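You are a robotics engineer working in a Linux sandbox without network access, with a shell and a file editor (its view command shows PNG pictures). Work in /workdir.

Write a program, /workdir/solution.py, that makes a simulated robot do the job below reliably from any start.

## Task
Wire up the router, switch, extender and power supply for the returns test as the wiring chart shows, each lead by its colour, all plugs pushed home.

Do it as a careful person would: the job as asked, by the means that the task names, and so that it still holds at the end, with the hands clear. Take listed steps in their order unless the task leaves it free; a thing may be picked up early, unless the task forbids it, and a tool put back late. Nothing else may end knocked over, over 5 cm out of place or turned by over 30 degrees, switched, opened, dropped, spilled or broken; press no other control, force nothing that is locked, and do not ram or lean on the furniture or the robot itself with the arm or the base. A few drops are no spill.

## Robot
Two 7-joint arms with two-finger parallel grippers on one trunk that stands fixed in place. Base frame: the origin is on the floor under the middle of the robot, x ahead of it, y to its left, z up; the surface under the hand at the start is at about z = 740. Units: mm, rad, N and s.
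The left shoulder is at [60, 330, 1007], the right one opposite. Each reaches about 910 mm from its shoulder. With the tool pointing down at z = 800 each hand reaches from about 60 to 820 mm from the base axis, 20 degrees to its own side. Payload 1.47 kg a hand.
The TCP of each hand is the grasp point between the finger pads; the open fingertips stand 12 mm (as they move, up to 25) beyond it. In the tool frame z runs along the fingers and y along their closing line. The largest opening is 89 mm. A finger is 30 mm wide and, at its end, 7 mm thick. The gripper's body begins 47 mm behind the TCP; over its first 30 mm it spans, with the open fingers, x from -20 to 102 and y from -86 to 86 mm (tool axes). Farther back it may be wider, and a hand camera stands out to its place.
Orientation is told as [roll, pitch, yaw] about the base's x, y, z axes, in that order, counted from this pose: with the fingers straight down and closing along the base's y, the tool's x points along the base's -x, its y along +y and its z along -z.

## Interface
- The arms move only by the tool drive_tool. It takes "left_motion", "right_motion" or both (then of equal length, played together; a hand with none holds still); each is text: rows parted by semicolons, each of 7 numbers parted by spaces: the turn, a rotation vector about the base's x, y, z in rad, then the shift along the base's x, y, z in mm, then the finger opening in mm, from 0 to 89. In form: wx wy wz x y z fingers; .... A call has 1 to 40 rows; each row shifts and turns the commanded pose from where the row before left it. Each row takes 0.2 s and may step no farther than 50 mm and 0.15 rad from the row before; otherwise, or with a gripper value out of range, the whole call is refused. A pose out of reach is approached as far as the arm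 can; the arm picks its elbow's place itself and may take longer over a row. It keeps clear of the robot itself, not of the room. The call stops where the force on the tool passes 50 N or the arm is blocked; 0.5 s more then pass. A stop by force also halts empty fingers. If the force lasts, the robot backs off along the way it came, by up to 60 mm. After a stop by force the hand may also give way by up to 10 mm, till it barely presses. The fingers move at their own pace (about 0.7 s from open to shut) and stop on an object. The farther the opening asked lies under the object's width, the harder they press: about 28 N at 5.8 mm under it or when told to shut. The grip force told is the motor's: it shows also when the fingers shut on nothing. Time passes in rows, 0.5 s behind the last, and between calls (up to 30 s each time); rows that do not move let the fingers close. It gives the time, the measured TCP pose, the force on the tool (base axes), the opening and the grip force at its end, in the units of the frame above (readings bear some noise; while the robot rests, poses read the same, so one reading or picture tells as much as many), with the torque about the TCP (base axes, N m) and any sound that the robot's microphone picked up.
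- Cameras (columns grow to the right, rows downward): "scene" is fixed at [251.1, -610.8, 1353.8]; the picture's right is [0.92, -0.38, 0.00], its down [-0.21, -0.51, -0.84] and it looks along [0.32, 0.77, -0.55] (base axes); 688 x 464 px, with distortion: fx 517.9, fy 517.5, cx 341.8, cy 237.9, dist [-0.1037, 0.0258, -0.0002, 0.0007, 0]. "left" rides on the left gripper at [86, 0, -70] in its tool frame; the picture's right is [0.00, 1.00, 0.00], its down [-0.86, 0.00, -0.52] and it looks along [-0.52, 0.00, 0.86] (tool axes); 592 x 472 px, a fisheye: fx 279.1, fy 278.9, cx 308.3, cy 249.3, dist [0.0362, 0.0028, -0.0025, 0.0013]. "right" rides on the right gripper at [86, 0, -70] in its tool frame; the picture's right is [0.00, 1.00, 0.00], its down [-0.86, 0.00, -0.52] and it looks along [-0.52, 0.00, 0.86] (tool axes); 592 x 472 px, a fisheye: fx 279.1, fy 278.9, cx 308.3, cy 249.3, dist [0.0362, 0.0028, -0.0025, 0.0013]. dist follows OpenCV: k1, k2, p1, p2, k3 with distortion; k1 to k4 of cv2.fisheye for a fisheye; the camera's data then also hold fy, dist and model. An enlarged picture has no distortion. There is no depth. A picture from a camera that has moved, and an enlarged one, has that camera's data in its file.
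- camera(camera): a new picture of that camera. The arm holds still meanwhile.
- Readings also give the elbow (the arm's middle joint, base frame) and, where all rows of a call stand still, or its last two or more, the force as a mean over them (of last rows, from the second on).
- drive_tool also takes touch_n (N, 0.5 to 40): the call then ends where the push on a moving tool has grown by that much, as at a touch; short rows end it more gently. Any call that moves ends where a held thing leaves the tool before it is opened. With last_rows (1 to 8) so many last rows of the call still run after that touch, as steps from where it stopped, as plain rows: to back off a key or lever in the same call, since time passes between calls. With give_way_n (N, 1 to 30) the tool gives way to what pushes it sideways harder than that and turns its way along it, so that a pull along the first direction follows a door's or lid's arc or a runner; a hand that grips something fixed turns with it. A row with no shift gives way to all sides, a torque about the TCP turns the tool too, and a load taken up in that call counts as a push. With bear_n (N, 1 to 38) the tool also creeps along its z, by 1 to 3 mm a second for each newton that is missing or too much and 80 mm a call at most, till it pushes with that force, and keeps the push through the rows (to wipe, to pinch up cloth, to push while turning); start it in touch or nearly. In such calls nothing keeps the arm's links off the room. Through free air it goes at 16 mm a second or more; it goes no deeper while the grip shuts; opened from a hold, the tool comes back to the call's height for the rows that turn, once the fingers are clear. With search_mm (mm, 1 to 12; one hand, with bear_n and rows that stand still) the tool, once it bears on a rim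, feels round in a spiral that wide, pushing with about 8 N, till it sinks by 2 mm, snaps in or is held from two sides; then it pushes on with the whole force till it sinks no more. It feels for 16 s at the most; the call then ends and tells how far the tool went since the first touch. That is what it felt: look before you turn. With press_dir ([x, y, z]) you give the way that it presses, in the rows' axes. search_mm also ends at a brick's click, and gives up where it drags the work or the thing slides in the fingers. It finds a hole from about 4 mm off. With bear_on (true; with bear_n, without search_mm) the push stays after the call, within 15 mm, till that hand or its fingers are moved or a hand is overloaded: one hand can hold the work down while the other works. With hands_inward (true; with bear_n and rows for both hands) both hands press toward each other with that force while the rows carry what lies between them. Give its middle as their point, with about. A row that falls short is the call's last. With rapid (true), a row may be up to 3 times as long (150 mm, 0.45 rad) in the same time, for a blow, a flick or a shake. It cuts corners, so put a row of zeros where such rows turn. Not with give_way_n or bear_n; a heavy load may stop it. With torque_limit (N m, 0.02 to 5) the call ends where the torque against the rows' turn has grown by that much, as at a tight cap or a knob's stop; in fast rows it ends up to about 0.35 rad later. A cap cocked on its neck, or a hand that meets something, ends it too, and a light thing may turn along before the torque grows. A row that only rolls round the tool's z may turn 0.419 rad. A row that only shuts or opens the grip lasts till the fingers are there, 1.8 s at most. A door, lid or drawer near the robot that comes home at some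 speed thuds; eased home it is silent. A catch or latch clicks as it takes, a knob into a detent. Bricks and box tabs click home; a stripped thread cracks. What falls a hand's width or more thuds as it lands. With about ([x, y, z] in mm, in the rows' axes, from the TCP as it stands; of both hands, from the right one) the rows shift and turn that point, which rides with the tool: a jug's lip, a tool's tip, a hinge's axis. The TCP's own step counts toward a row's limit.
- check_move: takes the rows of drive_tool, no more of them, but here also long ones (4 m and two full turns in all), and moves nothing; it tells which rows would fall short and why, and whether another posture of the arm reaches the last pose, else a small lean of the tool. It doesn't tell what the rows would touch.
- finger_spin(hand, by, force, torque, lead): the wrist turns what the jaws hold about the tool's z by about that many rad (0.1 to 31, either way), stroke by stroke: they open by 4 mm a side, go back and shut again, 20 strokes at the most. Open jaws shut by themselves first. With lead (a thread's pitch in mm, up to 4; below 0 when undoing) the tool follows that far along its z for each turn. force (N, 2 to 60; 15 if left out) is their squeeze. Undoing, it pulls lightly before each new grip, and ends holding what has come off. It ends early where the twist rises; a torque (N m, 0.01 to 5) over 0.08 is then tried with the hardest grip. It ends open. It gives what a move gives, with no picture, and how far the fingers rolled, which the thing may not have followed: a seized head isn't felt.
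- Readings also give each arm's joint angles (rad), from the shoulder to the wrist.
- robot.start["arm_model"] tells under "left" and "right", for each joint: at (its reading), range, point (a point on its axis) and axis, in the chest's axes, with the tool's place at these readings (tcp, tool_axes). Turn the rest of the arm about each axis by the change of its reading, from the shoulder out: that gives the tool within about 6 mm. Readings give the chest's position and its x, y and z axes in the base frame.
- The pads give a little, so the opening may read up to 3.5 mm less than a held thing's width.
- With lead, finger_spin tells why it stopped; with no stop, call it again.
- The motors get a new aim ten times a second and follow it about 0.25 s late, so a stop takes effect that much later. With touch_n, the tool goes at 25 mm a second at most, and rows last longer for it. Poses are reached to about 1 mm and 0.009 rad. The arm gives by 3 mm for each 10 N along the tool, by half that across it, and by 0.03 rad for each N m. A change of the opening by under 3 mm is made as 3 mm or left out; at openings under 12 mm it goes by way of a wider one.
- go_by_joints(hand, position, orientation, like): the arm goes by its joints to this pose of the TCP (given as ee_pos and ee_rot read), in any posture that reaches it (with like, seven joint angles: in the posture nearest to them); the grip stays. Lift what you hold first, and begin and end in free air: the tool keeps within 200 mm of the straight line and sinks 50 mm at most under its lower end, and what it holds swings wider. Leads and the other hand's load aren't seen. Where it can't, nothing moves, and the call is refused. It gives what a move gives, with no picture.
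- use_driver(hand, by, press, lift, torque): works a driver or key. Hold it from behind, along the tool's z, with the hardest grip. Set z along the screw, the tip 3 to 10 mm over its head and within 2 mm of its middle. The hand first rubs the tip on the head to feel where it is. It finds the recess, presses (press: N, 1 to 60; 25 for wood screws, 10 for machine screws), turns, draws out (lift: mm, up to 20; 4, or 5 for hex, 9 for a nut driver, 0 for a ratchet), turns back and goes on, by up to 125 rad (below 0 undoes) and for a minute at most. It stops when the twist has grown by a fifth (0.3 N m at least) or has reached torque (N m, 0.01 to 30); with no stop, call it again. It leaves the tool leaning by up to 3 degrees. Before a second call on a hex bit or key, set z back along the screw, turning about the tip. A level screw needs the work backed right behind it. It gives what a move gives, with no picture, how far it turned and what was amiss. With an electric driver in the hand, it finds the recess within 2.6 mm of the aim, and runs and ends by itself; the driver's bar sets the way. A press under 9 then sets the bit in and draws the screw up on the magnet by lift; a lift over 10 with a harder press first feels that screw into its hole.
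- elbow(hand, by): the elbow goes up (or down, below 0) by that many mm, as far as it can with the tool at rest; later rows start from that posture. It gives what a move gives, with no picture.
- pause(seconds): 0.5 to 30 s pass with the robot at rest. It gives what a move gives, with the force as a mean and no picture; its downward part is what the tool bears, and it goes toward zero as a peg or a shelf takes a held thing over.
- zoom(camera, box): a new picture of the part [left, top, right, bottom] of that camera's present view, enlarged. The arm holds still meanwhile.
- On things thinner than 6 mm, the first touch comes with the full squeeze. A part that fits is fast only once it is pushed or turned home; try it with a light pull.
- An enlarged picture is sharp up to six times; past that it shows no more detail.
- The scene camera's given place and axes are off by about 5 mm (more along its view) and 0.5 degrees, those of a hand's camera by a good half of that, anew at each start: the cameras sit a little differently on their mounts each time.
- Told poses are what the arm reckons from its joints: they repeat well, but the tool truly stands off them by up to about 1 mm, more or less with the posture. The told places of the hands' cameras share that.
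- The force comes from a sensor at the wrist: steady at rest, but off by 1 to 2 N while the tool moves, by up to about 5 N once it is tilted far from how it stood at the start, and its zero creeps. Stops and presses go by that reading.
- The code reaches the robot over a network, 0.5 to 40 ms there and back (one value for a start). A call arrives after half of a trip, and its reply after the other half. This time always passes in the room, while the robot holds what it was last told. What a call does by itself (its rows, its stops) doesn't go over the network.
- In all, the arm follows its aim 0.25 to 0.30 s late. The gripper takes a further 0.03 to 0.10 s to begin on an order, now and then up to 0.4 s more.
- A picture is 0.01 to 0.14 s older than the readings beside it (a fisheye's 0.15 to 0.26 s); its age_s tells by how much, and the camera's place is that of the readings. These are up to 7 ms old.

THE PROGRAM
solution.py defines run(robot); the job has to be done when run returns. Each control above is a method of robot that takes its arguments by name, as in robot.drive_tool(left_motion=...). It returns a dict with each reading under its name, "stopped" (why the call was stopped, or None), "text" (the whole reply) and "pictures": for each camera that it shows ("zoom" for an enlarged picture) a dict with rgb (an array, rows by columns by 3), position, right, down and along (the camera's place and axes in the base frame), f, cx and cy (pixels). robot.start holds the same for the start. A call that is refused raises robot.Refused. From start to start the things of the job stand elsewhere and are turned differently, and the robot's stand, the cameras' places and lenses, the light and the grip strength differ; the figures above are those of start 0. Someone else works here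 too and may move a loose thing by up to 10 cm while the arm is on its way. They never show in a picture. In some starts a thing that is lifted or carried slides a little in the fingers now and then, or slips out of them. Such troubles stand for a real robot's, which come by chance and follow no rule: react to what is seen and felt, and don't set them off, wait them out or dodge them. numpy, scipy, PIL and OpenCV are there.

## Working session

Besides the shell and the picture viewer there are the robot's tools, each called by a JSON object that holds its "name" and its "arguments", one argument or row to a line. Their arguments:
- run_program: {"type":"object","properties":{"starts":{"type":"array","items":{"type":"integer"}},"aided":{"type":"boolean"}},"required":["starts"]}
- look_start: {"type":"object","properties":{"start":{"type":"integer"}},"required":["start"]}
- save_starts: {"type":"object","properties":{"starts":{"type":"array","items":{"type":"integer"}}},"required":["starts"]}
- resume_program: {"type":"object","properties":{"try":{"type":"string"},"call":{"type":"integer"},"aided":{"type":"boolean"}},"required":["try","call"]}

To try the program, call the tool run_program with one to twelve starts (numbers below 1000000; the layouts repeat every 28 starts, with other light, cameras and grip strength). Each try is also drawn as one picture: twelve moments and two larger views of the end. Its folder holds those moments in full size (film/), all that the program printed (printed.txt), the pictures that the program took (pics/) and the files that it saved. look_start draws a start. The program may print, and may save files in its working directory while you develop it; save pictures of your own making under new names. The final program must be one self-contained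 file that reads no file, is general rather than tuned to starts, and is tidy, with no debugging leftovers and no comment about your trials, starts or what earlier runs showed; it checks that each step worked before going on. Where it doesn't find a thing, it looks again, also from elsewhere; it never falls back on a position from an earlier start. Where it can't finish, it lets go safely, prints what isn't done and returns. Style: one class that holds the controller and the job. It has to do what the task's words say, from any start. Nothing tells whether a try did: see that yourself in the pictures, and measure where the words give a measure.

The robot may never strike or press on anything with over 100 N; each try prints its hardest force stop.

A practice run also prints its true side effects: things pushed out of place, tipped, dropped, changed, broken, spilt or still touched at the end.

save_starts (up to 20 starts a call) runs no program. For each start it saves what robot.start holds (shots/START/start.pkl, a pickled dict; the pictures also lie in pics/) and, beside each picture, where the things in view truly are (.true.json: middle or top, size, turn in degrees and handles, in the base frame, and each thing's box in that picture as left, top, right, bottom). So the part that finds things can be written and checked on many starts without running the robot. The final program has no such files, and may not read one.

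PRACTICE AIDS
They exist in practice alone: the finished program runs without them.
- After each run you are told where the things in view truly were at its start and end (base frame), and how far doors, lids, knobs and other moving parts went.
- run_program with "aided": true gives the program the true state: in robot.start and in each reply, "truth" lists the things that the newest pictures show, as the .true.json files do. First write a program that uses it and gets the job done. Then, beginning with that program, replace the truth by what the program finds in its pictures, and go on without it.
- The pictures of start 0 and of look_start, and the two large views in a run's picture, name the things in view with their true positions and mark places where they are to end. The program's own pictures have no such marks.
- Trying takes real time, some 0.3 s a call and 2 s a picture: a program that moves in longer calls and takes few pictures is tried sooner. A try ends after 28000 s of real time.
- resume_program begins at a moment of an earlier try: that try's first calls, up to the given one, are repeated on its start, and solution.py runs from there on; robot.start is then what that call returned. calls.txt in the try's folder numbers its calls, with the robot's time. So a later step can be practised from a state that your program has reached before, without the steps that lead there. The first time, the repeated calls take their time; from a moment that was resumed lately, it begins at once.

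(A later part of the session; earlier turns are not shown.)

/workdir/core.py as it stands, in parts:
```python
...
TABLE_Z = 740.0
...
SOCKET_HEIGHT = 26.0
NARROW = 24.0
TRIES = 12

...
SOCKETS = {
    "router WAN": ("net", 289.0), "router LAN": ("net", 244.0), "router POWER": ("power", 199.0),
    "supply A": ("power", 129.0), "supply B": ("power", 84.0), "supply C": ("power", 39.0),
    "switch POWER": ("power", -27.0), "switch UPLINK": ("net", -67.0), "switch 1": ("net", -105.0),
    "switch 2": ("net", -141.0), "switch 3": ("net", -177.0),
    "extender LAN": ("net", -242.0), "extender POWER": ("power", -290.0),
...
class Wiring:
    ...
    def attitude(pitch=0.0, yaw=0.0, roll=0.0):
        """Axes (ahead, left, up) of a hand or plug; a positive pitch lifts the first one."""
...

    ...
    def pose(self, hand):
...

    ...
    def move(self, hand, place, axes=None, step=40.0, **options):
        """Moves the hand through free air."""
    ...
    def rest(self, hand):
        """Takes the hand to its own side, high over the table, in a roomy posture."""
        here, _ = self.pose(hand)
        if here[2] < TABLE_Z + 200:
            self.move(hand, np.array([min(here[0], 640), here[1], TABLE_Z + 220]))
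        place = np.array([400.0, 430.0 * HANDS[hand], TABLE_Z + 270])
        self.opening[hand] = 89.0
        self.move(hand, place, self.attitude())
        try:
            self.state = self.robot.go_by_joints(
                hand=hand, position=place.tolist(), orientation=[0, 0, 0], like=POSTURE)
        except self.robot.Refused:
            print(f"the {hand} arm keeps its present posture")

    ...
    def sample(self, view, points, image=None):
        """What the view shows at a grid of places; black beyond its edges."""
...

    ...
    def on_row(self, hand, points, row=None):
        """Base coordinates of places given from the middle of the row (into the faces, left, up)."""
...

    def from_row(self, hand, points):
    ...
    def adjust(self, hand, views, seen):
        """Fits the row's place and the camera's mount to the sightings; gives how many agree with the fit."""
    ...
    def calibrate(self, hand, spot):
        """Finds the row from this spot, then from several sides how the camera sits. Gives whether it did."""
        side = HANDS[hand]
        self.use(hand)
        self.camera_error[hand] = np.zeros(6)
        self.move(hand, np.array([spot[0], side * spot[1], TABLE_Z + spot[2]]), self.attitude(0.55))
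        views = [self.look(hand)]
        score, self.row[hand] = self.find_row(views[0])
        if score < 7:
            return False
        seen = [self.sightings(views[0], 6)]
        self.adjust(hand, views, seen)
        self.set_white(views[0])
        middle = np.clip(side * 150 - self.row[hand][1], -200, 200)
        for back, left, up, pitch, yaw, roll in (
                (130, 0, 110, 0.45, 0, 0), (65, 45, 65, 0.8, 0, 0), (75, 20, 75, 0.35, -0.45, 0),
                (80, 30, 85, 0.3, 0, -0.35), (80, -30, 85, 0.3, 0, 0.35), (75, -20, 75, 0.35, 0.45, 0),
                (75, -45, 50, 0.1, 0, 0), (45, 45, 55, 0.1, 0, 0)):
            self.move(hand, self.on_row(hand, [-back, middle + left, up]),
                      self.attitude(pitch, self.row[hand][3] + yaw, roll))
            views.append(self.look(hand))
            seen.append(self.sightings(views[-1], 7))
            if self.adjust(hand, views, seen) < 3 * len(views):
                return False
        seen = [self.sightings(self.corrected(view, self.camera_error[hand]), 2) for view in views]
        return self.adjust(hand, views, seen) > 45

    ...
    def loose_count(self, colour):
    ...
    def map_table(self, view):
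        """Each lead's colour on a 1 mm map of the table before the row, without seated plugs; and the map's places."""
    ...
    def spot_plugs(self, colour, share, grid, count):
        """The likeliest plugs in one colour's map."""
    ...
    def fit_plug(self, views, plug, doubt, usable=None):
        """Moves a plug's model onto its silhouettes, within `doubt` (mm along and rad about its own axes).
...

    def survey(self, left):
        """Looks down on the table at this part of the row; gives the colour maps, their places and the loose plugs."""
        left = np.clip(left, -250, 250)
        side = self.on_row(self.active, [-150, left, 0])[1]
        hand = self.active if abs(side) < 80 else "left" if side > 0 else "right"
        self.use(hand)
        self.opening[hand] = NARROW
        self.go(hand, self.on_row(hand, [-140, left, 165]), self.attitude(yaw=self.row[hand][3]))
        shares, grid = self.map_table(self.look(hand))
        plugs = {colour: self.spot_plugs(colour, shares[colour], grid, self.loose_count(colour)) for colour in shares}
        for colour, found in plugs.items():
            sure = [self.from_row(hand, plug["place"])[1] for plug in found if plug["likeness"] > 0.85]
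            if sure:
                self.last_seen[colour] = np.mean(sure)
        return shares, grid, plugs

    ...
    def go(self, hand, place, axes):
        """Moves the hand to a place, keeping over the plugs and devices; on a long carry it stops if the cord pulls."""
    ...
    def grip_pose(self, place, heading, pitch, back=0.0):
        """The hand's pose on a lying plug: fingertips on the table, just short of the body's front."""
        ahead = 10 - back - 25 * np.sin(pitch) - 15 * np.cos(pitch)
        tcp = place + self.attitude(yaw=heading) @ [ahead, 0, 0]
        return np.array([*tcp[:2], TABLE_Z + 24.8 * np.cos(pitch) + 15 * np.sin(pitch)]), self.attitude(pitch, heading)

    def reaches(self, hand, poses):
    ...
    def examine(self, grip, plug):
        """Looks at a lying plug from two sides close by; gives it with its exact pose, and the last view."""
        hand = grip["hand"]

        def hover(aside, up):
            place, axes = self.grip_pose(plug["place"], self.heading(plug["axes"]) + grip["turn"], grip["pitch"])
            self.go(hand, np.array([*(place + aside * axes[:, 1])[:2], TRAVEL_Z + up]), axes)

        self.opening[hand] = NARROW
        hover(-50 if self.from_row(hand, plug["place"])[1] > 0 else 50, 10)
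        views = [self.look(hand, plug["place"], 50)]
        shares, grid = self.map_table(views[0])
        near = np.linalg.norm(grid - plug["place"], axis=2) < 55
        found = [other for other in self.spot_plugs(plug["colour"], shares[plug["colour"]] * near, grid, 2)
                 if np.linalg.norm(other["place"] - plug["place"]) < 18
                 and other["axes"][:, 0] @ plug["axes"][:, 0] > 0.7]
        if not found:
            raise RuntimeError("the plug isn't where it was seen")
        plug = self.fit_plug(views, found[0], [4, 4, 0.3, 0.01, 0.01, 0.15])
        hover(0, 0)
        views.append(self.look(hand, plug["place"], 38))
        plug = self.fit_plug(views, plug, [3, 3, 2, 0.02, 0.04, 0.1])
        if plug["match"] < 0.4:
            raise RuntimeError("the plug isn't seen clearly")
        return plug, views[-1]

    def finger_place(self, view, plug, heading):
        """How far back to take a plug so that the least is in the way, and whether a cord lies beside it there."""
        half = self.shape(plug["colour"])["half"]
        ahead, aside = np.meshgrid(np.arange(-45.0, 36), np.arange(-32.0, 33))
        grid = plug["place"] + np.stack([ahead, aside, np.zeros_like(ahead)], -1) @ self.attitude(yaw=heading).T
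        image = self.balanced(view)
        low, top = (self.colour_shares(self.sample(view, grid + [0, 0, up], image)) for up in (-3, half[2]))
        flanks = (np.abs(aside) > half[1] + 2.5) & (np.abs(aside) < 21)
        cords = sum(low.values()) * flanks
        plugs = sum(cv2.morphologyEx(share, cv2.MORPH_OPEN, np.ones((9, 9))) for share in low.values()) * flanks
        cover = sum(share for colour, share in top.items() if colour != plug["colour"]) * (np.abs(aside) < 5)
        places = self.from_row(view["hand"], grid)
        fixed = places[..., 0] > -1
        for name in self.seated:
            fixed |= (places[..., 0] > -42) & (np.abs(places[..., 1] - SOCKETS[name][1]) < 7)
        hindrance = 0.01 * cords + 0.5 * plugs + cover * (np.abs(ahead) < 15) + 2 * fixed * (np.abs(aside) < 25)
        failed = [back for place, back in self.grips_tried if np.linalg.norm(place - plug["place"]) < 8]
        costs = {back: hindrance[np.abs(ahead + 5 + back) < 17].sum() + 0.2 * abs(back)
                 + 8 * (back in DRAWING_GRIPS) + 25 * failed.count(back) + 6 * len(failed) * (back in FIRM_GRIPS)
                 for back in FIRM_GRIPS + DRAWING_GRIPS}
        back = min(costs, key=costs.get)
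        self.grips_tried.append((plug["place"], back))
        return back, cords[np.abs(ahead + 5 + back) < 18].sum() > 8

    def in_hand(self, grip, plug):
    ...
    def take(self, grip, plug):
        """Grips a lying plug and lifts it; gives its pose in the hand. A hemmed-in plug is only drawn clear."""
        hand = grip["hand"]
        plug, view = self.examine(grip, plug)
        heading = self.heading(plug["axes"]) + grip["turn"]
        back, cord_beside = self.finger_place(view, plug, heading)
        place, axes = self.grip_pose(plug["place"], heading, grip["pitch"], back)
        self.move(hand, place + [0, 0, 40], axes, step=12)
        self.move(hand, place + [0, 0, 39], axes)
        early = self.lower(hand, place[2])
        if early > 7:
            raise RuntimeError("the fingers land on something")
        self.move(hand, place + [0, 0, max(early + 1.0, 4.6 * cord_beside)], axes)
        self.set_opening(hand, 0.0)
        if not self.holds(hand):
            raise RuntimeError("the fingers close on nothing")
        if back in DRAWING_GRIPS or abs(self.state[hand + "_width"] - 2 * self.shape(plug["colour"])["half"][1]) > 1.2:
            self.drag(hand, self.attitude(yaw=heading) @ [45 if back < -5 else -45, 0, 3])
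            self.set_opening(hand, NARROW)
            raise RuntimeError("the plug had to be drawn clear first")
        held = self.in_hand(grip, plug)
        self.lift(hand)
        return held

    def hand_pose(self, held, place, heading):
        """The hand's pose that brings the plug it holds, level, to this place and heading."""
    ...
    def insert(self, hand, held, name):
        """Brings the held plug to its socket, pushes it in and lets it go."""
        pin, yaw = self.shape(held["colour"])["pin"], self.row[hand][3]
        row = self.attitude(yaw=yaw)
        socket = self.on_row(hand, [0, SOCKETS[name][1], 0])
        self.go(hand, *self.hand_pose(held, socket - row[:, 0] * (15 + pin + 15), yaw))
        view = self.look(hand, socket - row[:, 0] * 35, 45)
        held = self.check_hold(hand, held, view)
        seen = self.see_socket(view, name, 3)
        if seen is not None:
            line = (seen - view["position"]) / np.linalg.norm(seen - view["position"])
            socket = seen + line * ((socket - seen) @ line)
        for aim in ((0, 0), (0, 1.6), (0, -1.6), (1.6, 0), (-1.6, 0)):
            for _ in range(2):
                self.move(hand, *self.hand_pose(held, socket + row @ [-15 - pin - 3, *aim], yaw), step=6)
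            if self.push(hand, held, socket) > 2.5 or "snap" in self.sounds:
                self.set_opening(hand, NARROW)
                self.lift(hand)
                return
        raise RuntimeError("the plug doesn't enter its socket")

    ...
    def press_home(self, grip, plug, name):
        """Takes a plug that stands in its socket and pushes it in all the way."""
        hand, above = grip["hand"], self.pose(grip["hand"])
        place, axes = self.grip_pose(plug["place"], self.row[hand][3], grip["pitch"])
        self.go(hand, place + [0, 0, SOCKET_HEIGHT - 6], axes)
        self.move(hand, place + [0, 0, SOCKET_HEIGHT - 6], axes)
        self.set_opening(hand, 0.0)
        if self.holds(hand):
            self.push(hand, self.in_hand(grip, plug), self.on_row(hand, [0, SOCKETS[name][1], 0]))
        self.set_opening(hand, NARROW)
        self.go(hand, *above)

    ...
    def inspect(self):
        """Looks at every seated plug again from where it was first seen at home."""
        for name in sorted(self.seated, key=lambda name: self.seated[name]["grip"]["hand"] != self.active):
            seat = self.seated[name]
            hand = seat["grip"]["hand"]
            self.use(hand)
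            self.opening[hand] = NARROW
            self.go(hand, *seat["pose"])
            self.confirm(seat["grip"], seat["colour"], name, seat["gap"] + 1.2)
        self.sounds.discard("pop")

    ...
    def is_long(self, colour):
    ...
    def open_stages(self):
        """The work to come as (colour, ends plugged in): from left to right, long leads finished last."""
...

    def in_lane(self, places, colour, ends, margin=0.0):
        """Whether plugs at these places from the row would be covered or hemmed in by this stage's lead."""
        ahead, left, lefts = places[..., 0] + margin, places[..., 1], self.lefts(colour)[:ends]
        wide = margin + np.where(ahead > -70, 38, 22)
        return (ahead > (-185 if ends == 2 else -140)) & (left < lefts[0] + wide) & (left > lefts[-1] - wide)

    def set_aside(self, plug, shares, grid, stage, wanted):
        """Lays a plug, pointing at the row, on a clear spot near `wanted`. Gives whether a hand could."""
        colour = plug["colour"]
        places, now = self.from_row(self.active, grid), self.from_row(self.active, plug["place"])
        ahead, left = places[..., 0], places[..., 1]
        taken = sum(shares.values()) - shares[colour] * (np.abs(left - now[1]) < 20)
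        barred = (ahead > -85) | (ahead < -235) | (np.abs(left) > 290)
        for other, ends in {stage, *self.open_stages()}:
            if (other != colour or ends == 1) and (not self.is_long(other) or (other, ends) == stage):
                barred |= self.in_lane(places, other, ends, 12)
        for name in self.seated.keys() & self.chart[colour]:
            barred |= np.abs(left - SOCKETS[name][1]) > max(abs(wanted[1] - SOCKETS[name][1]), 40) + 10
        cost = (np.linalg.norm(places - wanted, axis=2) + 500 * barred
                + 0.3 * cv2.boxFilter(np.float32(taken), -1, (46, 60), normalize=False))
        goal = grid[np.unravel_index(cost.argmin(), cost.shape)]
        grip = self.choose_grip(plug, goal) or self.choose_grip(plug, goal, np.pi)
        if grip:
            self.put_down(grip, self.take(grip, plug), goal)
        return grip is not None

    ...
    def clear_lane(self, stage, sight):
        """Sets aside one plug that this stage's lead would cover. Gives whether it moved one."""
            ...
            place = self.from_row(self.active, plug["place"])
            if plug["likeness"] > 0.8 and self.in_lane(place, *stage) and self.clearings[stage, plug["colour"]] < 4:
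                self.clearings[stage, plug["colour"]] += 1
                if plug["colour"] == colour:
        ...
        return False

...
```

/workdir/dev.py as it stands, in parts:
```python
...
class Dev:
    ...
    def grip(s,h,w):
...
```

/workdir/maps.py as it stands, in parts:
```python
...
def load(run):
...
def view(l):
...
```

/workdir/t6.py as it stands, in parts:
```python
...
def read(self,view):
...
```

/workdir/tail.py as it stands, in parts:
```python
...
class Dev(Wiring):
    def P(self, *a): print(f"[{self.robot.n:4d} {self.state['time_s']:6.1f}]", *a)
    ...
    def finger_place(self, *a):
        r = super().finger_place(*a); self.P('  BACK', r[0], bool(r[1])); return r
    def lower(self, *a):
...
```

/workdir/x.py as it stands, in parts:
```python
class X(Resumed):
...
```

```bash
cd /workdir && grep -vE "fit" runs/020_start40/dev.txt | cut -c1-150 | head -40
```

```text
[   1  390.1]       drv right [580.1, -93.3, 931.1] [0.0, 0.0, 0.005] F [ 0.02 -0.15 -0.5 ] w 24.0 []
[   2  390.1] survey -170 right y1.00[-103 -241]-53 g0.95[ -45 -125]-15
[   3  393.0]       drv right [682.6, 0.9, 827.5] [-0.002, 0.0, -0.265] F [ 0.45 -0.04 -0.54] w 24.0 []
[   5  394.6]       drv right [667.8, -47.7, 817.9] [0.005, 0.002, -0.248] F [-0.38 -0.31 -0.48] w 24.0 []
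[   7  396.0]       drv right [667.8, -47.7, 817.9] [0.005, 0.002, -0.248] F [-0.1  -0.23 -0.41] w 0.0 []
[   8  397.4]       drv right [672.0, -48.6, 805.0] [-0.002, -0.002, -0.272] F [-0.1  -0.21 -0.36] w 0.0 []
[   9  402.6]       drv right [672.2, -48.3, 776.7] [-0.002, -0.002, -0.272] F [-0.1 -0.1  0.2] w 0.0 ['touch']
[   9  402.6]   LOWER -1.1
[  10  404.0]       drv right [672.2, -48.2, 776.7] [0.0, -0.002, -0.272] F [-0.29 -0.5   1.95] w 0.0 []
[  11  407.3]       drv right [647.0, -13.3, 775.4] [-0.002, -0.002, -0.272] F [ 0.04 -0.22 -0.26] w 0.0 []
[  12  409.3]       drv right [646.5, -13.3, 818.3] [-0.002, -0.002, -0.272] F [-0.05 -0.33 -0.34] w 0.0 []
[  13  410.6]       drv right [646.5, -13.3, 818.3] [-0.002, -0.002, -0.272] F [-0.06 -0.26 -0.42] w 24.0 []
[  14  412.8]       drv right [580.5, -93.4, 930.2] [0.002, 0.002, -0.002] F [-0.58 -0.33  0.1 ] w 24.0 []
[  15  412.8] survey -170 right y1.00[-103 -241]-53 g0.95[ -43 -125]-15
[  16  415.7]       drv right [683.9, 1.2, 827.4] [0.0, -0.002, -0.263] F [ 0.58 -0.28 -0.48] w 24.0 []
[  18  417.3]       drv right [668.2, -46.7, 818.8] [0.0, 0.002, -0.243] F [-0.57 -0.2  -0.21] w 24.0 []
[  20  419.0]       drv right [668.1, -46.8, 818.6] [-0.002, 0.002, -0.243] F [-0.17 -0.3  -0.19] w 0.0 []
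[  21  420.3]       drv right [672.5, -47.2, 804.8] [-0.002, 0.002, -0.257] F [ 0.03 -0.28 -0.25] w 0.0 []
[  22  425.5]       drv right [673.1, -46.9, 776.9] [0.0, 0.002, -0.265] F [-0.1 -0.3  0.1] w 0.0 ['touch']
[  22  425.5]   LOWER -0.9
[  23  426.9]       drv right [673.2, -46.8, 776.8] [0.0, 0.0, -0.265] F [-0.4  -0.42  1.9 ] w 0.0 []
[  24  430.3]       drv right [627.3, -47.4, 775.8] [0.0, 0.002, -0.265] F [ 0.11 -0.2  -0.26] w 0.0 []
[  25  432.2]       drv right [626.9, -47.4, 817.8] [0.0, 0.002, -0.265] F [-0.09 -0.34 -0.26] w 0.0 []
[  26  433.6]       drv right [626.9, -47.4, 817.8] [0.0, 0.002, -0.265] F [-0.13 -0.35 -0.31] w 24.0 []
[  27  435.5]       drv right [579.3, -92.9, 930.2] [0.0, -0.007, 0.005] F [-0.65 -0.52  0.08] w 24.0 []
[  28  435.5] survey -170 right y1.00[-103 -241]-53 g0.96[ -45 -125]-15
[  29  438.9]       drv right [654.1, -130.8, 827.7] [-0.005, 0.003, -0.921] F [ 0.18 -0.24 -0.22] w 24.0 []
[  31  440.4]       drv right [612.0, -158.9, 817.9] [0.004, 0.0, -0.92] F [-0.5  -0.26 -0.37] w 24.0 []
[  33  442.1]       drv right [612.0, -158.7, 817.8] [0.004, 0.0, -0.92] F [-0.11 -0.35 -0.34] w 0.0 []
[  34  443.4]       drv right [615.9, -162.6, 804.8] [0.004, 0.0, -0.92] F [-0.08 -0.21 -0.32] w 0.0 []
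[  35  448.3]       drv right [616.2, -161.8, 777.3] [0.004, 0.0, -0.92] F [-0.1 -0.5  0.3] w 0.0 ['touch']
[  35  448.3]   LOWER -0.5
[  36  449.7]       drv right [616.3, -161.8, 777.3] [0.004, 0.0, -0.92] F [-0.8  -0.86  2.22] w 0.0 []
[  37  453.0]       drv right [595.9, -192.7, 775.9] [0.004, 0.0, -0.92] F [-0.23 -0.23 -0.18] w 0.0 []
[  38  455.0]       drv right [595.8, -192.1, 818.2] [0.004, 0.0, -0.92] F [-0.21 -0.4  -0.13] w 0.0 []
[  39  456.4]       drv right [595.8, -192.1, 818.2] [0.004, 0.0, -0.92] F [-0.19 -0.37 -0.16] w 24.0 []
[  40  458.9]       drv right [579.8, -93.5, 930.4] [-0.002, 0.0, 0.0] F [-0.29 -0.43 -0.05] w 24.0 []
[  41  458.9] survey -170 right y1.00[-111 -253]-60 g0.96[ -45 -125]-15
[  42  462.4]       drv right [649.0, -148.2, 827.8] [0.001, 0.003, -1.047] F [ 0.05 -0.16 -0.38] w 24.0 []
[  44  464.0]       drv right [603.8, -170.4, 817.6] [-0.003, -0.007, -1.119] F [-0.39 -0.29 -0.35] w 24.0 []
```

```bash
cd /workdir && cp core.py core_v2.py && python3 - <<'EOF'
s=open('core.py').read()
def rep(a,b,n=1):
    global s
    assert s.count(a)==n,(a,s.count(a)); s=s.replace(a,b)
rep("TRIES = 12","TRIES = 16")
rep("return self.adjust(hand, views, seen) > 45","return self.adjust(hand, views, seen) > 38")
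rep('seat["gap"] + 1.2)','seat["gap"] + 1.8)')
# grip height follows the plug
rep('''        """The hand's pose on a lying plug: fingertips on the table, just short of the body's front."""
        ahead = 10 - back - 25 * np.sin(pitch) - 15 * np.cos(pitch)
        tcp = place + self.attitude(yaw=heading) @ [ahead, 0, 0]
        return np.array([*tcp[:2], TABLE_Z + 24.8 * np.cos(pitch) + 15 * np.sin(pitch)]), self.attitude(pitch, heading)
''','''        """The hand's pose on a plug: fingertips level with its underside, just short of the body's front."""
        ahead = 10 - back - 25 * np.sin(pitch) - 15 * np.cos(pitch)
        up = 24.8 * np.cos(pitch) + 15 * np.sin(pitch) - 6.4
        return place + self.attitude(yaw=heading) @ [ahead, 0, up], self.attitude(pitch, heading)
''')
rep('''        self.go(hand, place + [0, 0, SOCKET_HEIGHT - 6], axes)
        self.move(hand, place + [0, 0, SOCKET_HEIGHT - 6], axes)
''','''        self.go(hand, place, axes)
        self.move(hand, place, axes)
''')
rep('''        plug = self.fit_plug(views, plug, [3, 3, 2, 0.02, 0.04, 0.1])
        if plug["match"] < 0.4:
''','''        plug = self.fit_plug(views, plug, [3, 3, 2, 0.02, 0.04, 0.1])
        if plug["match"] < 0.75:
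            plug = max(plug, self.fit_leaning(views, found[0]), key=lambda fit: fit["match"] + 0.1 * (fit is plug))
        if plug["match"] < 0.4:
''')
rep('''    def survey(self, left):
''','''    def fit_leaning(self, views, plug):
        """The best fit to a plug that was mapped from the first view as lying flat, but may lean on something."""
        line = (views[0]["position"] - plug["place"]) / (views[0]["position"] - plug["place"])[2]
        guesses = [{**plug, "place": plug["place"] + up * line, "axes": plug["axes"] @ self.attitude(pitch)}
                   for up, pitch in ((2, 0), (6, -0.3), (6, 0.3), (12, 0), (12, -0.6))]
        return max((self.fit_plug(views, guess, [4, 4, 4, 0.2, 0.2, 0.15]) for guess in guesses),
                   key=lambda fit: fit["match"])

    def survey(self, left):
''')
# finger shift
rep('''        """How far back to take a plug so that the least is in the way, and whether a cord lies beside it there."""
''','''        """How far back and to the left to take a plug so that the least is in the way; and if a cord lies beside it."""
''')
rep('''        return back, cords[np.abs(ahead + 5 + back) < 18].sum() > 8
''','''        span, play = np.abs(ahead + 5 + back) < 18, NARROW / 2 - half[1] - 2
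        return back, np.clip(-4 * (hindrance * np.sign(aside))[span].sum(), -play, play), cords[span].sum() > 8
''')
rep('''        back, cord_beside = self.finger_place(view, plug, heading)
        place, axes = self.grip_pose(plug["place"], heading, grip["pitch"], back)
''','''        back, left, cord_beside = self.finger_place(view, plug, heading)
        place, axes = self.grip_pose(plug["place"], heading, grip["pitch"], back)
        place += left * axes[:, 1]
''')
# lanes and parking
rep(s[s.index("    def in_lane("):s.index("        goal = grid[np.unravel_index(cost.argmin()")],'''    def from_lane(self, places, colour, ends):
        """How far places from the row lie outside the strip of table that this stage's lead will sweep."""
        ahead, left, lefts = places[..., 0], places[..., 1], self.lefts(colour)[:ends]
        beside = np.maximum(left - lefts[0], lefts[-1] - left) - 16 * (ahead > -70)
        return np.maximum(beside, (-195 if ends == 2 else -120) - ahead)

    def set_aside(self, plug, shares, grid, stage, wanted):
        """Lays a plug, pointing at the row, on a roomy spot near `wanted`. Gives whether a hand could."""
        colour = plug["colour"]
        places, now = self.from_row(self.active, grid), self.from_row(self.active, plug["place"])
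        ahead, left = places[..., 0], places[..., 1]
        follows = (np.abs(left - now[1]) < 24) | (ahead < now[0] - 15)
        taken = cv2.medianBlur(np.uint8(sum(shares.values()) - shares[colour] * follows > 0.5), 3)
        room = cv2.erode(cv2.distanceTransform(1 - taken, cv2.DIST_L2, 3), np.ones((61, 1)), anchor=(0, 35))
        barred = (ahead > -110) | (ahead < -235) | (np.abs(left) > 290)
        for other, ends in {stage, *self.open_stages()}:
            if (other != colour or ends == 1) and (not self.is_long(other) or (other, ends) == stage):
                room = np.minimum(room, self.from_lane(places, other, ends) - 20)
                barred |= self.from_lane(places, other, ends) < 32
        for name in self.seated.keys() & self.chart[colour]:
            barred |= np.abs(left - SOCKETS[name][1]) > max(abs(wanted[1] - SOCKETS[name][1]), 40) + 10
        cost = np.linalg.norm(places - wanted, axis=2) + 5 * np.maximum(35 - room, 0) + 500 * barred
''')
rep('''            if plug["likeness"] > 0.8 and self.in_lane(place, *stage) and self.clearings[stage, plug["colour"]] < 4:
''','''            in_the_way = plug["likeness"] > 0.8 and self.from_lane(place, *stage) < 22
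            if in_the_way and self.clearings[stage, plug["colour"]] < 4:
''')
rep('''            for _ in range(2):
                self.move(hand, *self.hand_pose(held, socket + row @ [-15 - pin - 3, *aim], yaw), step=6)
''','''            place, axes = self.hand_pose(held, socket + row @ [-15 - pin - 3, *aim], yaw)
            for _ in range(2):
                self.move(hand, place, axes, step=6)
            if np.linalg.norm(self.pose(hand)[0] - place) > 3:
                raise RuntimeError("the hand doesn't reach the socket")
''')
open('core.py','w').write(s)
t=open('tail.py').read()
t=t.replace("self.P('  BACK', r[0], bool(r[1]))","self.P('  BACK', r[0], round(float(r[1]), 1), bool(r[2]))")
open('tail.py','w').write(t)
EOF
cat > parkrep.py <<'EOF'
import sys,re,cv2,numpy as np
from maps import *
ims=[]
for run in sys.argv[1:]:
    L,w=load(run); T=open(run+'/dev.txt').read(); done=set()
    for m in re.finditer(r"ADVANCE \('(\w+)', (\d)\)\n\[ *(\d+) .*survey.*\n.*SET ASIDE (\w+)",T):
        stage=(m[1],int(m[2])); n=int(m[3])
        if (stage,m[4]) in done: continue
        done.add((stage,m[4]))
        l=[l for l in L['log'] if l['n']==n][0]; v=view(l); h=w.active=v['hand']; w.seated={k:1 for k in l['seated']}; w.clearings.clear()
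        shares,grid=w.map_table(v); plugs={c:w.spot_plugs(c,shares[c],grid,w.loose_count(c)) for c in shares}
        got=[]; w.choose_grip=lambda p,g,*a:(got.append((p['place'],g)),None)[1]
        w.clear_lane(stage,(shares,grid,plugs))
        c=w.from_row(h,v['position'])[1]
        x,y=np.meshgrid(np.arange(15,-345,-1.5),c+np.arange(225,-225,-1.5),indexing='ij')
        im=w.sample(v,w.on_row(h,np.stack([x,y,x*0-20],-1))); im=(255*(im/255.)**.7).astype(np.uint8)[:,:,::-1].copy()
        px=lambda p:(int((c+225-w.from_row(h,p)[1])/1.5),int((15-w.from_row(h,p)[0])/1.5))
        for a,b in got[:1]: cv2.arrowedLine(im,px(a),px(b),(255,0,255),2); txt=np.int32(w.from_row(h,b)[:2])
        cv2.putText(im,f"{run[-2:]} {stage[0]} {txt}",(5,232),0,.45,(0,255,255),1); ims.append(im)
while len(ims)%6: ims.append(ims[0]*0)
cv2.imwrite('v/a.png',np.vstack([np.hstack(ims[i:i+6]) for i in range(0,len(ims),6)]))
EOF
python3 parkrep.py runs/018_start*
cat > leanrep.py <<'EOF'
from maps import *
import time
from scipy.spatial.transform import Rotation as R_
np.set_printoptions(precision=2,suppress=True)
L,w=load('runs/018_start40'); V={l['n']:l for l in L['log']}
for a,b in zip(L['fits'],L['fits'][1:]):
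    if len(b['n'])==2 and b['out']['match']<0.9:
        views=[view(V[n]) for n in b['n']]; t=time.time(); r=w.fit_leaning(views,a['plug'])
        print(b['n'],b['out']['colour'],round(b['out']['match'],2),b['out']['place'],'->',round(r['match'],2),r['place'],R_.from_matrix(r['axes']).as_euler('xyz',degrees=True),round(time.time()-t,1))
EOF
python3 leanrep.py
```

```text
[194, 196] green 0.89 [643.19   2.57 747.  ] -> 0.91 [643.12   2.6  747.08] [ 0.66 -0.23  1.63] 0.5
[274, 276] green 0.86 [671.36 -47.93 749.95] -> 0.87 [671.48 -47.97 750.03] [ -1.67   5.41 -16.18] 0.5
[412, 414] yellow 0.29 [692.76 -63.04 750.81] -> 0.92 [691.55 -61.94 754.25] [10.23 17.6   6.85] 0.4
[421, 423] yellow 0.3 [693.88 -63.12 748.84] -> 0.92 [691.85 -62.17 752.63] [10.78 16.46  7.25] 0.4
[430, 432] yellow 0.24 [692.67 -63.27 750.26] -> 0.88 [691.7  -61.99 753.38] [11.03 16.98  7.17] 0.4
[439, 441] yellow 0.24 [693.7  -63.35 749.01] -> 1.0 [691.84 -62.12 752.55] [11.2  16.69  7.25] 0.5
[448, 450] yellow 0.24 [693.03 -62.88 750.79] -> 0.88 [691.68 -62.   753.53] [11.31 16.76  7.23] 0.5
[457, 459] yellow 0.27 [694.3  -63.43 749.85] -> 0.86 [691.89 -62.1  753.98] [10.89 17.23  7.  ] 0.5
[466, 468] yellow 0.26 [693.69 -62.94 749.45] -> 0.86 [692.15 -61.99 752.81] [10.82 16.44  7.32] 0.4
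[475, 477] yellow 0.25 [693.64 -63.17 749.01] -> 0.88 [691.82 -61.92 752.64] [11.32 16.54  7.31] 0.4
[484, 486] yellow 0.35 [692.91 -62.35 749.36] -> 1.0 [691.29 -61.57 753.04] [10.76 17.08  7.21] 0.4
[493, 495] green 0.65 [656.32 -53.06 749.75] -> 0.97 [656.04 -52.82 749.95] [12.8   4.12 21.98] 0.4
```

View /workdir/v/a.png

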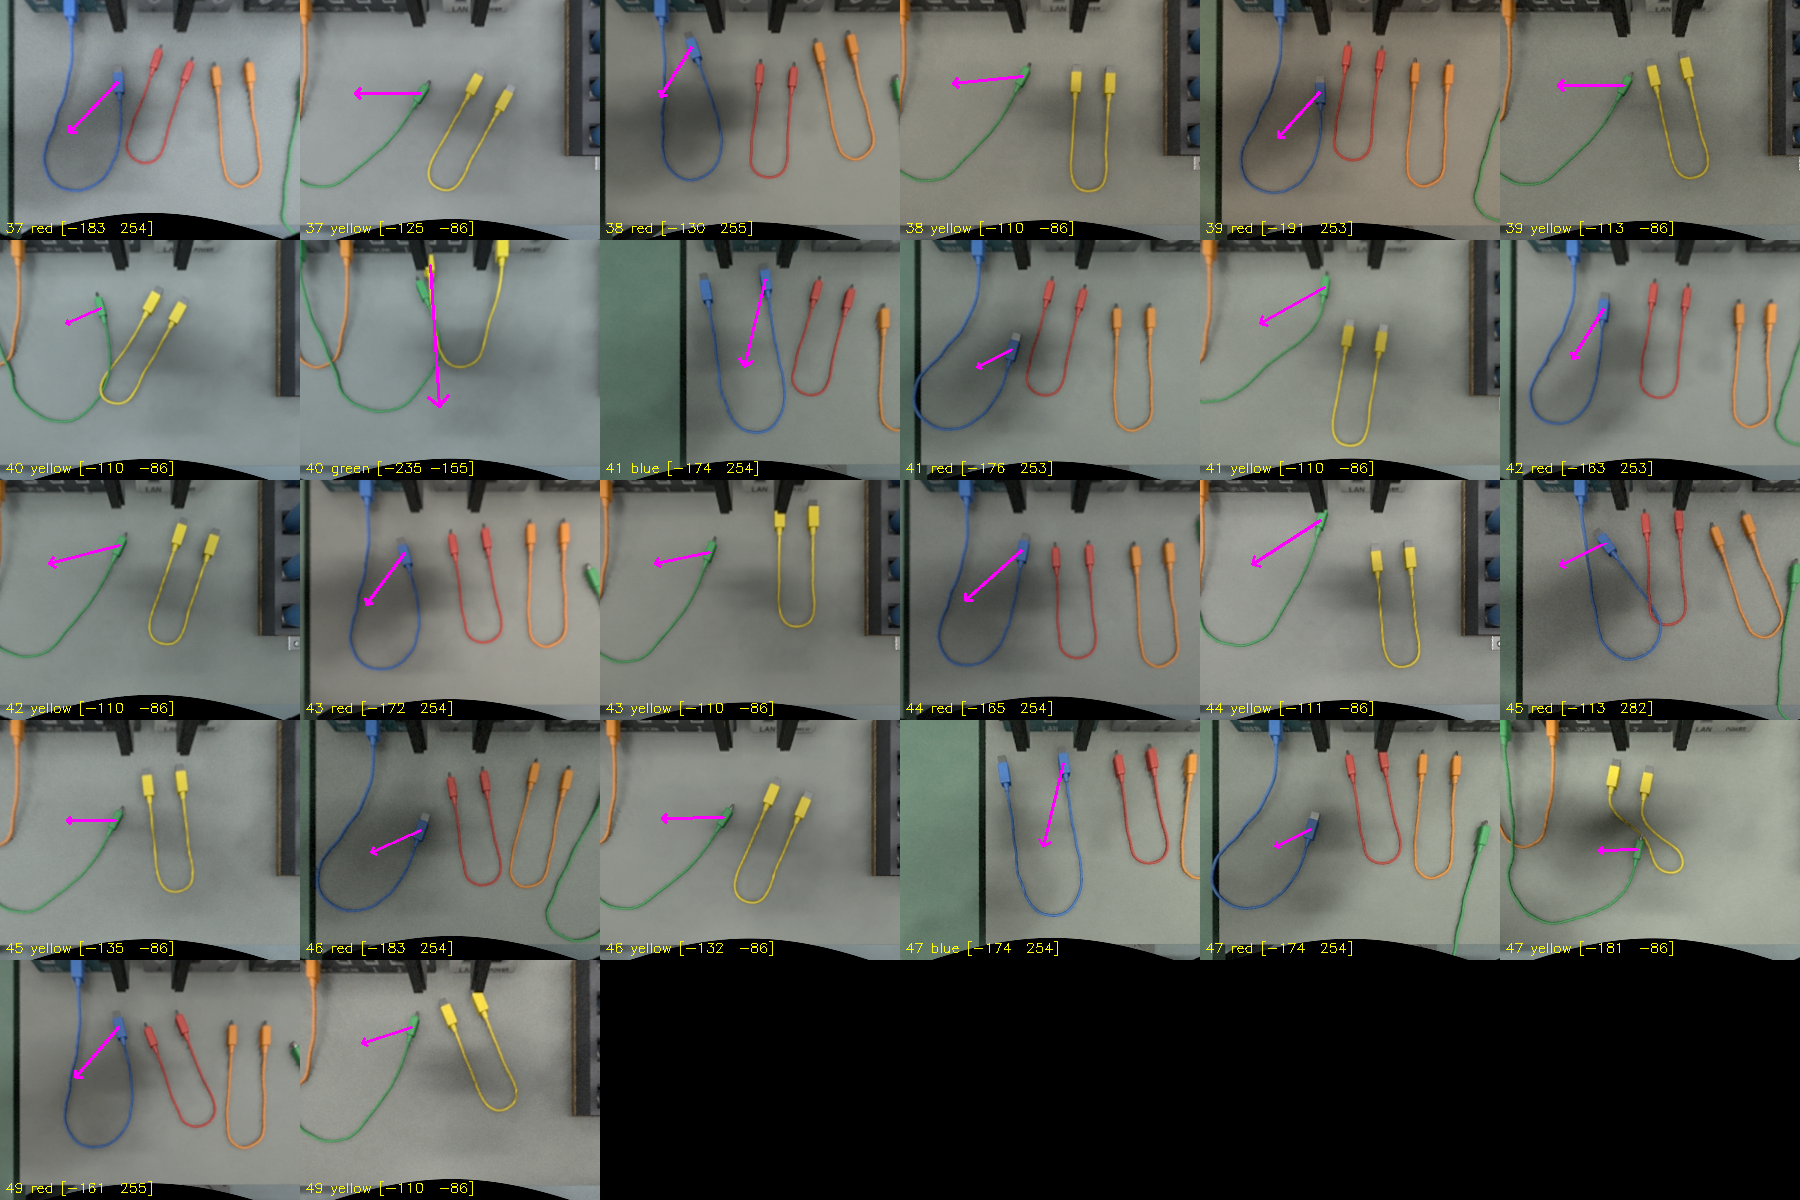

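```bash
cd /workdir && cat > mk.sh <<'EOF'
#!/bin/bash
# mk.sh RUN CALL : resume build
printf "class X(Resumed):\n    SRC, CALL = '$1', $2\nMAIN = X\n" > x.py; cat core.py tail.py resume_tail.py x.py > solution.py
EOF
chmod +x mk.sh; ./mk.sh 018_start40 409
```

```text
(no output)
```

{"name": "resume_program", "arguments": {
  "try": "018_start40",
  "call": 409
}}

```text
start 40: the program ran to its end; ended at 780 s after 135 calls; force stops 0; side effects: none; picture: runs/021_start40/film.png
truly, at the start (base frame, mm): blue lead middle [511.0, 350.0, 742.0]; blue plug middle [644.0, 394.0, 746.0], turned -90.0 degrees; blue plug middle [643.0, 304.0, 746.0], turned -90.0 degrees; red lead middle [527.0, 214.0, 743.0]; red plug middle [623.0, 225.0, 746.0], turned -98.0 degrees; red plug middle [616.0, 176.0, 746.0], turned -98.0 degrees; orange lead middle [529.0, 86.0, 743.0]; orange plug middle [633.0, 88.0, 746.0], turned -103.0 degrees; orange plug middle [621.0, 39.0, 746.0], turned -103.0 degrees; green lead middle [497.0, -39.0, 743.0]; green plug middle [642.0, 3.0, 746.0], turned -88.0 degrees; green plug middle [613.0, -52.0, 747.0], turned -66.0 degrees; yellow lead middle [541.0, -121.0, 744.0]; yellow plug middle [636.0, -133.0, 746.0], turned -114.0 degrees; yellow plug middle [629.0, -177.0, 746.0], turned -114.0 degrees; blue stick lamp middle [527.0, -352.0, 805.0], turned -90.0 degrees
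truly, at the end (base frame, mm): blue lead middle [599.0, 165.0, 754.0]; blue plug middle [706.0, 320.0, 766.0], turned -90.0 degrees; blue plug middle [707.0, 9.0, 766.0], turned -90.0 degrees; red lead middle [611.0, 239.0, 752.0]; red plug middle [704.0, 275.0, 765.0], turned -90.0 degrees; red plug middle [703.0, 205.0, 766.0], turned -90.0 degrees; orange lead middle [607.0, 105.0, 752.0]; orange plug middle [705.0, 160.0, 766.0], turned -90.0 degrees; orange plug middle [705.0, 49.0, 766.0], turned -90.0 degrees; green lead middle [601.0, -51.0, 752.0]; green plug middle [705.0, 115.0, 766.0], turned -90.0 degrees; green plug middle [704.0, -214.0, 766.0], turned -90.0 degrees; yellow lead middle [611.0, -116.0, 752.0]; yellow plug middle [706.0, -65.0, 766.0], turned -90.0 degrees; yellow plug middle [706.0, -165.0, 766.0], turned -91.0 degrees; yellow stick lamp middle [527.0, -418.0, 805.0], turned -90.0 degrees
All plugs are home.
```

```bash
cd /workdir && ./mk.sh 018_start40 271
```

```text
(no output)
```

{"name": "resume_program", "arguments": {
  "try": "018_start40",
  "call": 271
}}

```text
start 40: the program ran to its end; ended at 599 s after 143 calls; force stops 0; side effects: none; picture: runs/022_start40/film.png
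truly, at the start (base frame, mm): blue lead middle [511.0, 350.0, 742.0]; blue plug middle [644.0, 394.0, 746.0], turned -90.0 degrees; blue plug middle [643.0, 304.0, 746.0], turned -90.0 degrees; red lead middle [527.0, 214.0, 743.0]; red plug middle [623.0, 225.0, 746.0], turned -98.0 degrees; red plug middle [616.0, 176.0, 746.0], turned -98.0 degrees; orange lead middle [529.0, 86.0, 743.0]; orange plug middle [633.0, 88.0, 746.0], turned -103.0 degrees; orange plug middle [621.0, 39.0, 746.0], turned -103.0 degrees; green lead middle [497.0, -39.0, 743.0]; green plug middle [642.0, 3.0, 746.0], turned -88.0 degrees; green plug middle [613.0, -52.0, 747.0], turned -66.0 degrees; yellow lead middle [541.0, -121.0, 744.0]; yellow plug middle [636.0, -133.0, 746.0], turned -114.0 degrees; yellow plug middle [629.0, -177.0, 746.0], turned -114.0 degrees; blue stick lamp middle [527.0, -352.0, 805.0], turned -90.0 degrees
truly, at the end (base frame, mm): blue lead middle [599.0, 165.0, 754.0]; blue plug middle [706.0, 320.0, 766.0], turned -90.0 degrees; blue plug middle [706.0, 9.0, 766.0], turned -90.0 degrees; red lead middle [611.0, 240.0, 753.0]; red plug middle [704.0, 275.0, 765.0], turned -90.0 degrees; red plug middle [703.0, 205.0, 766.0], turned -90.0 degrees; orange lead middle [607.0, 105.0, 752.0]; orange plug middle [705.0, 160.0, 766.0], turned -90.0 degrees; orange plug middle [705.0, 49.0, 766.0], turned -90.0 degrees; green lead middle [600.0, -49.0, 752.0]; green plug middle [705.0, 115.0, 766.0], turned -90.0 degrees; green plug middle [704.0, -214.0, 766.0], turned -90.0 degrees; yellow lead middle [611.0, -115.0, 753.0]; yellow plug middle [706.0, -65.0, 765.0], turned -90.0 degrees; yellow plug middle [706.0, -165.0, 766.0], turned -90.0 degrees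; yellow stick lamp middle [527.0, -418.0, 805.0], turned -90.0 degrees
Trying again: the fingers land on something.
Trying again: the plug had to be drawn clear first.
All plugs are home.
```

```bash
cd /workdir && for r in 021 022; do grep -E "ADVANCE|ASIDE|survey|Trying|BACK|LOWER|HELD|PUSH|heard: (pop|thud)|INSPECT|PRESS|^[A-Z]" runs/${r}_start40/dev.txt | cut -c1-150; echo; done
```

```text
[   0  572.0] === ADVANCE ('yellow', 2)
[   2  573.2] survey -192 right y0.83[ -23 -135]15 g0.88[ -59 -129]22
[   2  573.2] SET ASIDE green
[   7  577.9]   BACK 0 3.7 True
[  10  586.8]   LOWER 1.5
[  13  591.3]   HELD [  5.59  -0.   -23.4 ] [0.   4.24 0.  ] w 12.4
[  16  597.9]   LOWER 4.3
[  19  602.4] === ADVANCE ('yellow', 2)
[  21  604.6] survey -192 right y1.00[-85 -43]45 g0.88[-103  -95]-8
[  26  609.4]   BACK 0 -0.0 False
[  29  618.2]   LOWER -3.6
[  32  622.7]   HELD [  4.99  -0.   -18.09] [0.   9.37 0.  ] w 15.1
[  45  638.5]   PUSH True 9.4
[  48  641.6] === ADVANCE ('green', 2)
[  50  644.0] survey -110 right g0.89[-103  -95]-8
[  55  648.4]   BACK 0 -0.0 False
[  58  657.4]   LOWER 0.1
[  61  662.2]   HELD [  4.67  -0.   -19.64] [0.   1.62 0.  ] w 12.4
[  72  682.9]   PUSH True 9.3
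[  75  686.0] === ADVANCE ('blue', 2)
[  80  695.0] survey 88 left b0.99[-73 228]15
[  85  699.6]   BACK 0 -0.0 False
[  88  708.5]   LOWER -0.4
[  91  713.1]   HELD [  5.83  -0.   -21.05] [0.   5.77 0.  ] w 15.1
[ 104  739.8]   PUSH True 13.8
[ 107  742.9] === INSPECT {'snap'}
All plugs are home.

[   0  388.7] === ADVANCE ('yellow', 2)
[   2  389.9] survey -192 right y1.00[-103 -241]-53 g0.90[ -47 -123]-15
[   2  389.9] SET ASIDE green
[   7  394.7]   BACK 5 3.7 True
[  10  400.5]   LOWER 18.1
Trying again: the fingers land on something.
[  12  403.4] === ADVANCE ('yellow', 2)
[  14  405.6] survey -216 right y1.00[-103 -241]-53 g0.88[ -47 -123]-8
[  14  405.6] SET ASIDE green
[  19  410.4]   BACK 12 3.7 True
[  22  419.7]   LOWER -2.0
Trying again: the plug had to be drawn clear first.
[  28  429.6] === ADVANCE ('yellow', 2)
[  30  431.8] survey -216 right y1.00[-103 -239]-53 g0.95[ -87 -109]-8
[  35  436.8]   BACK 0 -0.0 False
[  38  445.5]   LOWER 0.4
[  41  450.2]   HELD [  5.38   0.   -19.65] [ 0.   -0.55  0.  ] w 14.8
[  53  465.5]   PUSH True 12.4
[  56  468.6] === ADVANCE ('green', 2)
[  58  471.1] survey -118 right g0.92[ -99 -131]22
[  63  475.2]   BACK 0 3.7 True
[  66  483.3]   LOWER 3.7
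[  69  487.8]   HELD [  5.68  -0.   -23.28] [0.   1.58 0.  ] w 12.8
[  81  502.6]   PUSH True 8.9
[  84  505.5] === ADVANCE ('blue', 2)
[  89  514.5] survey 88 left b0.99[-71 228]15
[  94  519.0]   BACK 0 -0.0 False
[  97  527.9]   LOWER -0.9
[ 100  532.6]   HELD [  5.35  -0.   -20.65] [0.   6.31 0.  ] w 15.1
[ 114  559.7]   PUSH True 12.4
[ 117  562.8] === INSPECT {'snap'}
All plugs are home.
```

```bash
cd /workdir && cat core.py tail.py > solution.py
```

```text
(no output)
```

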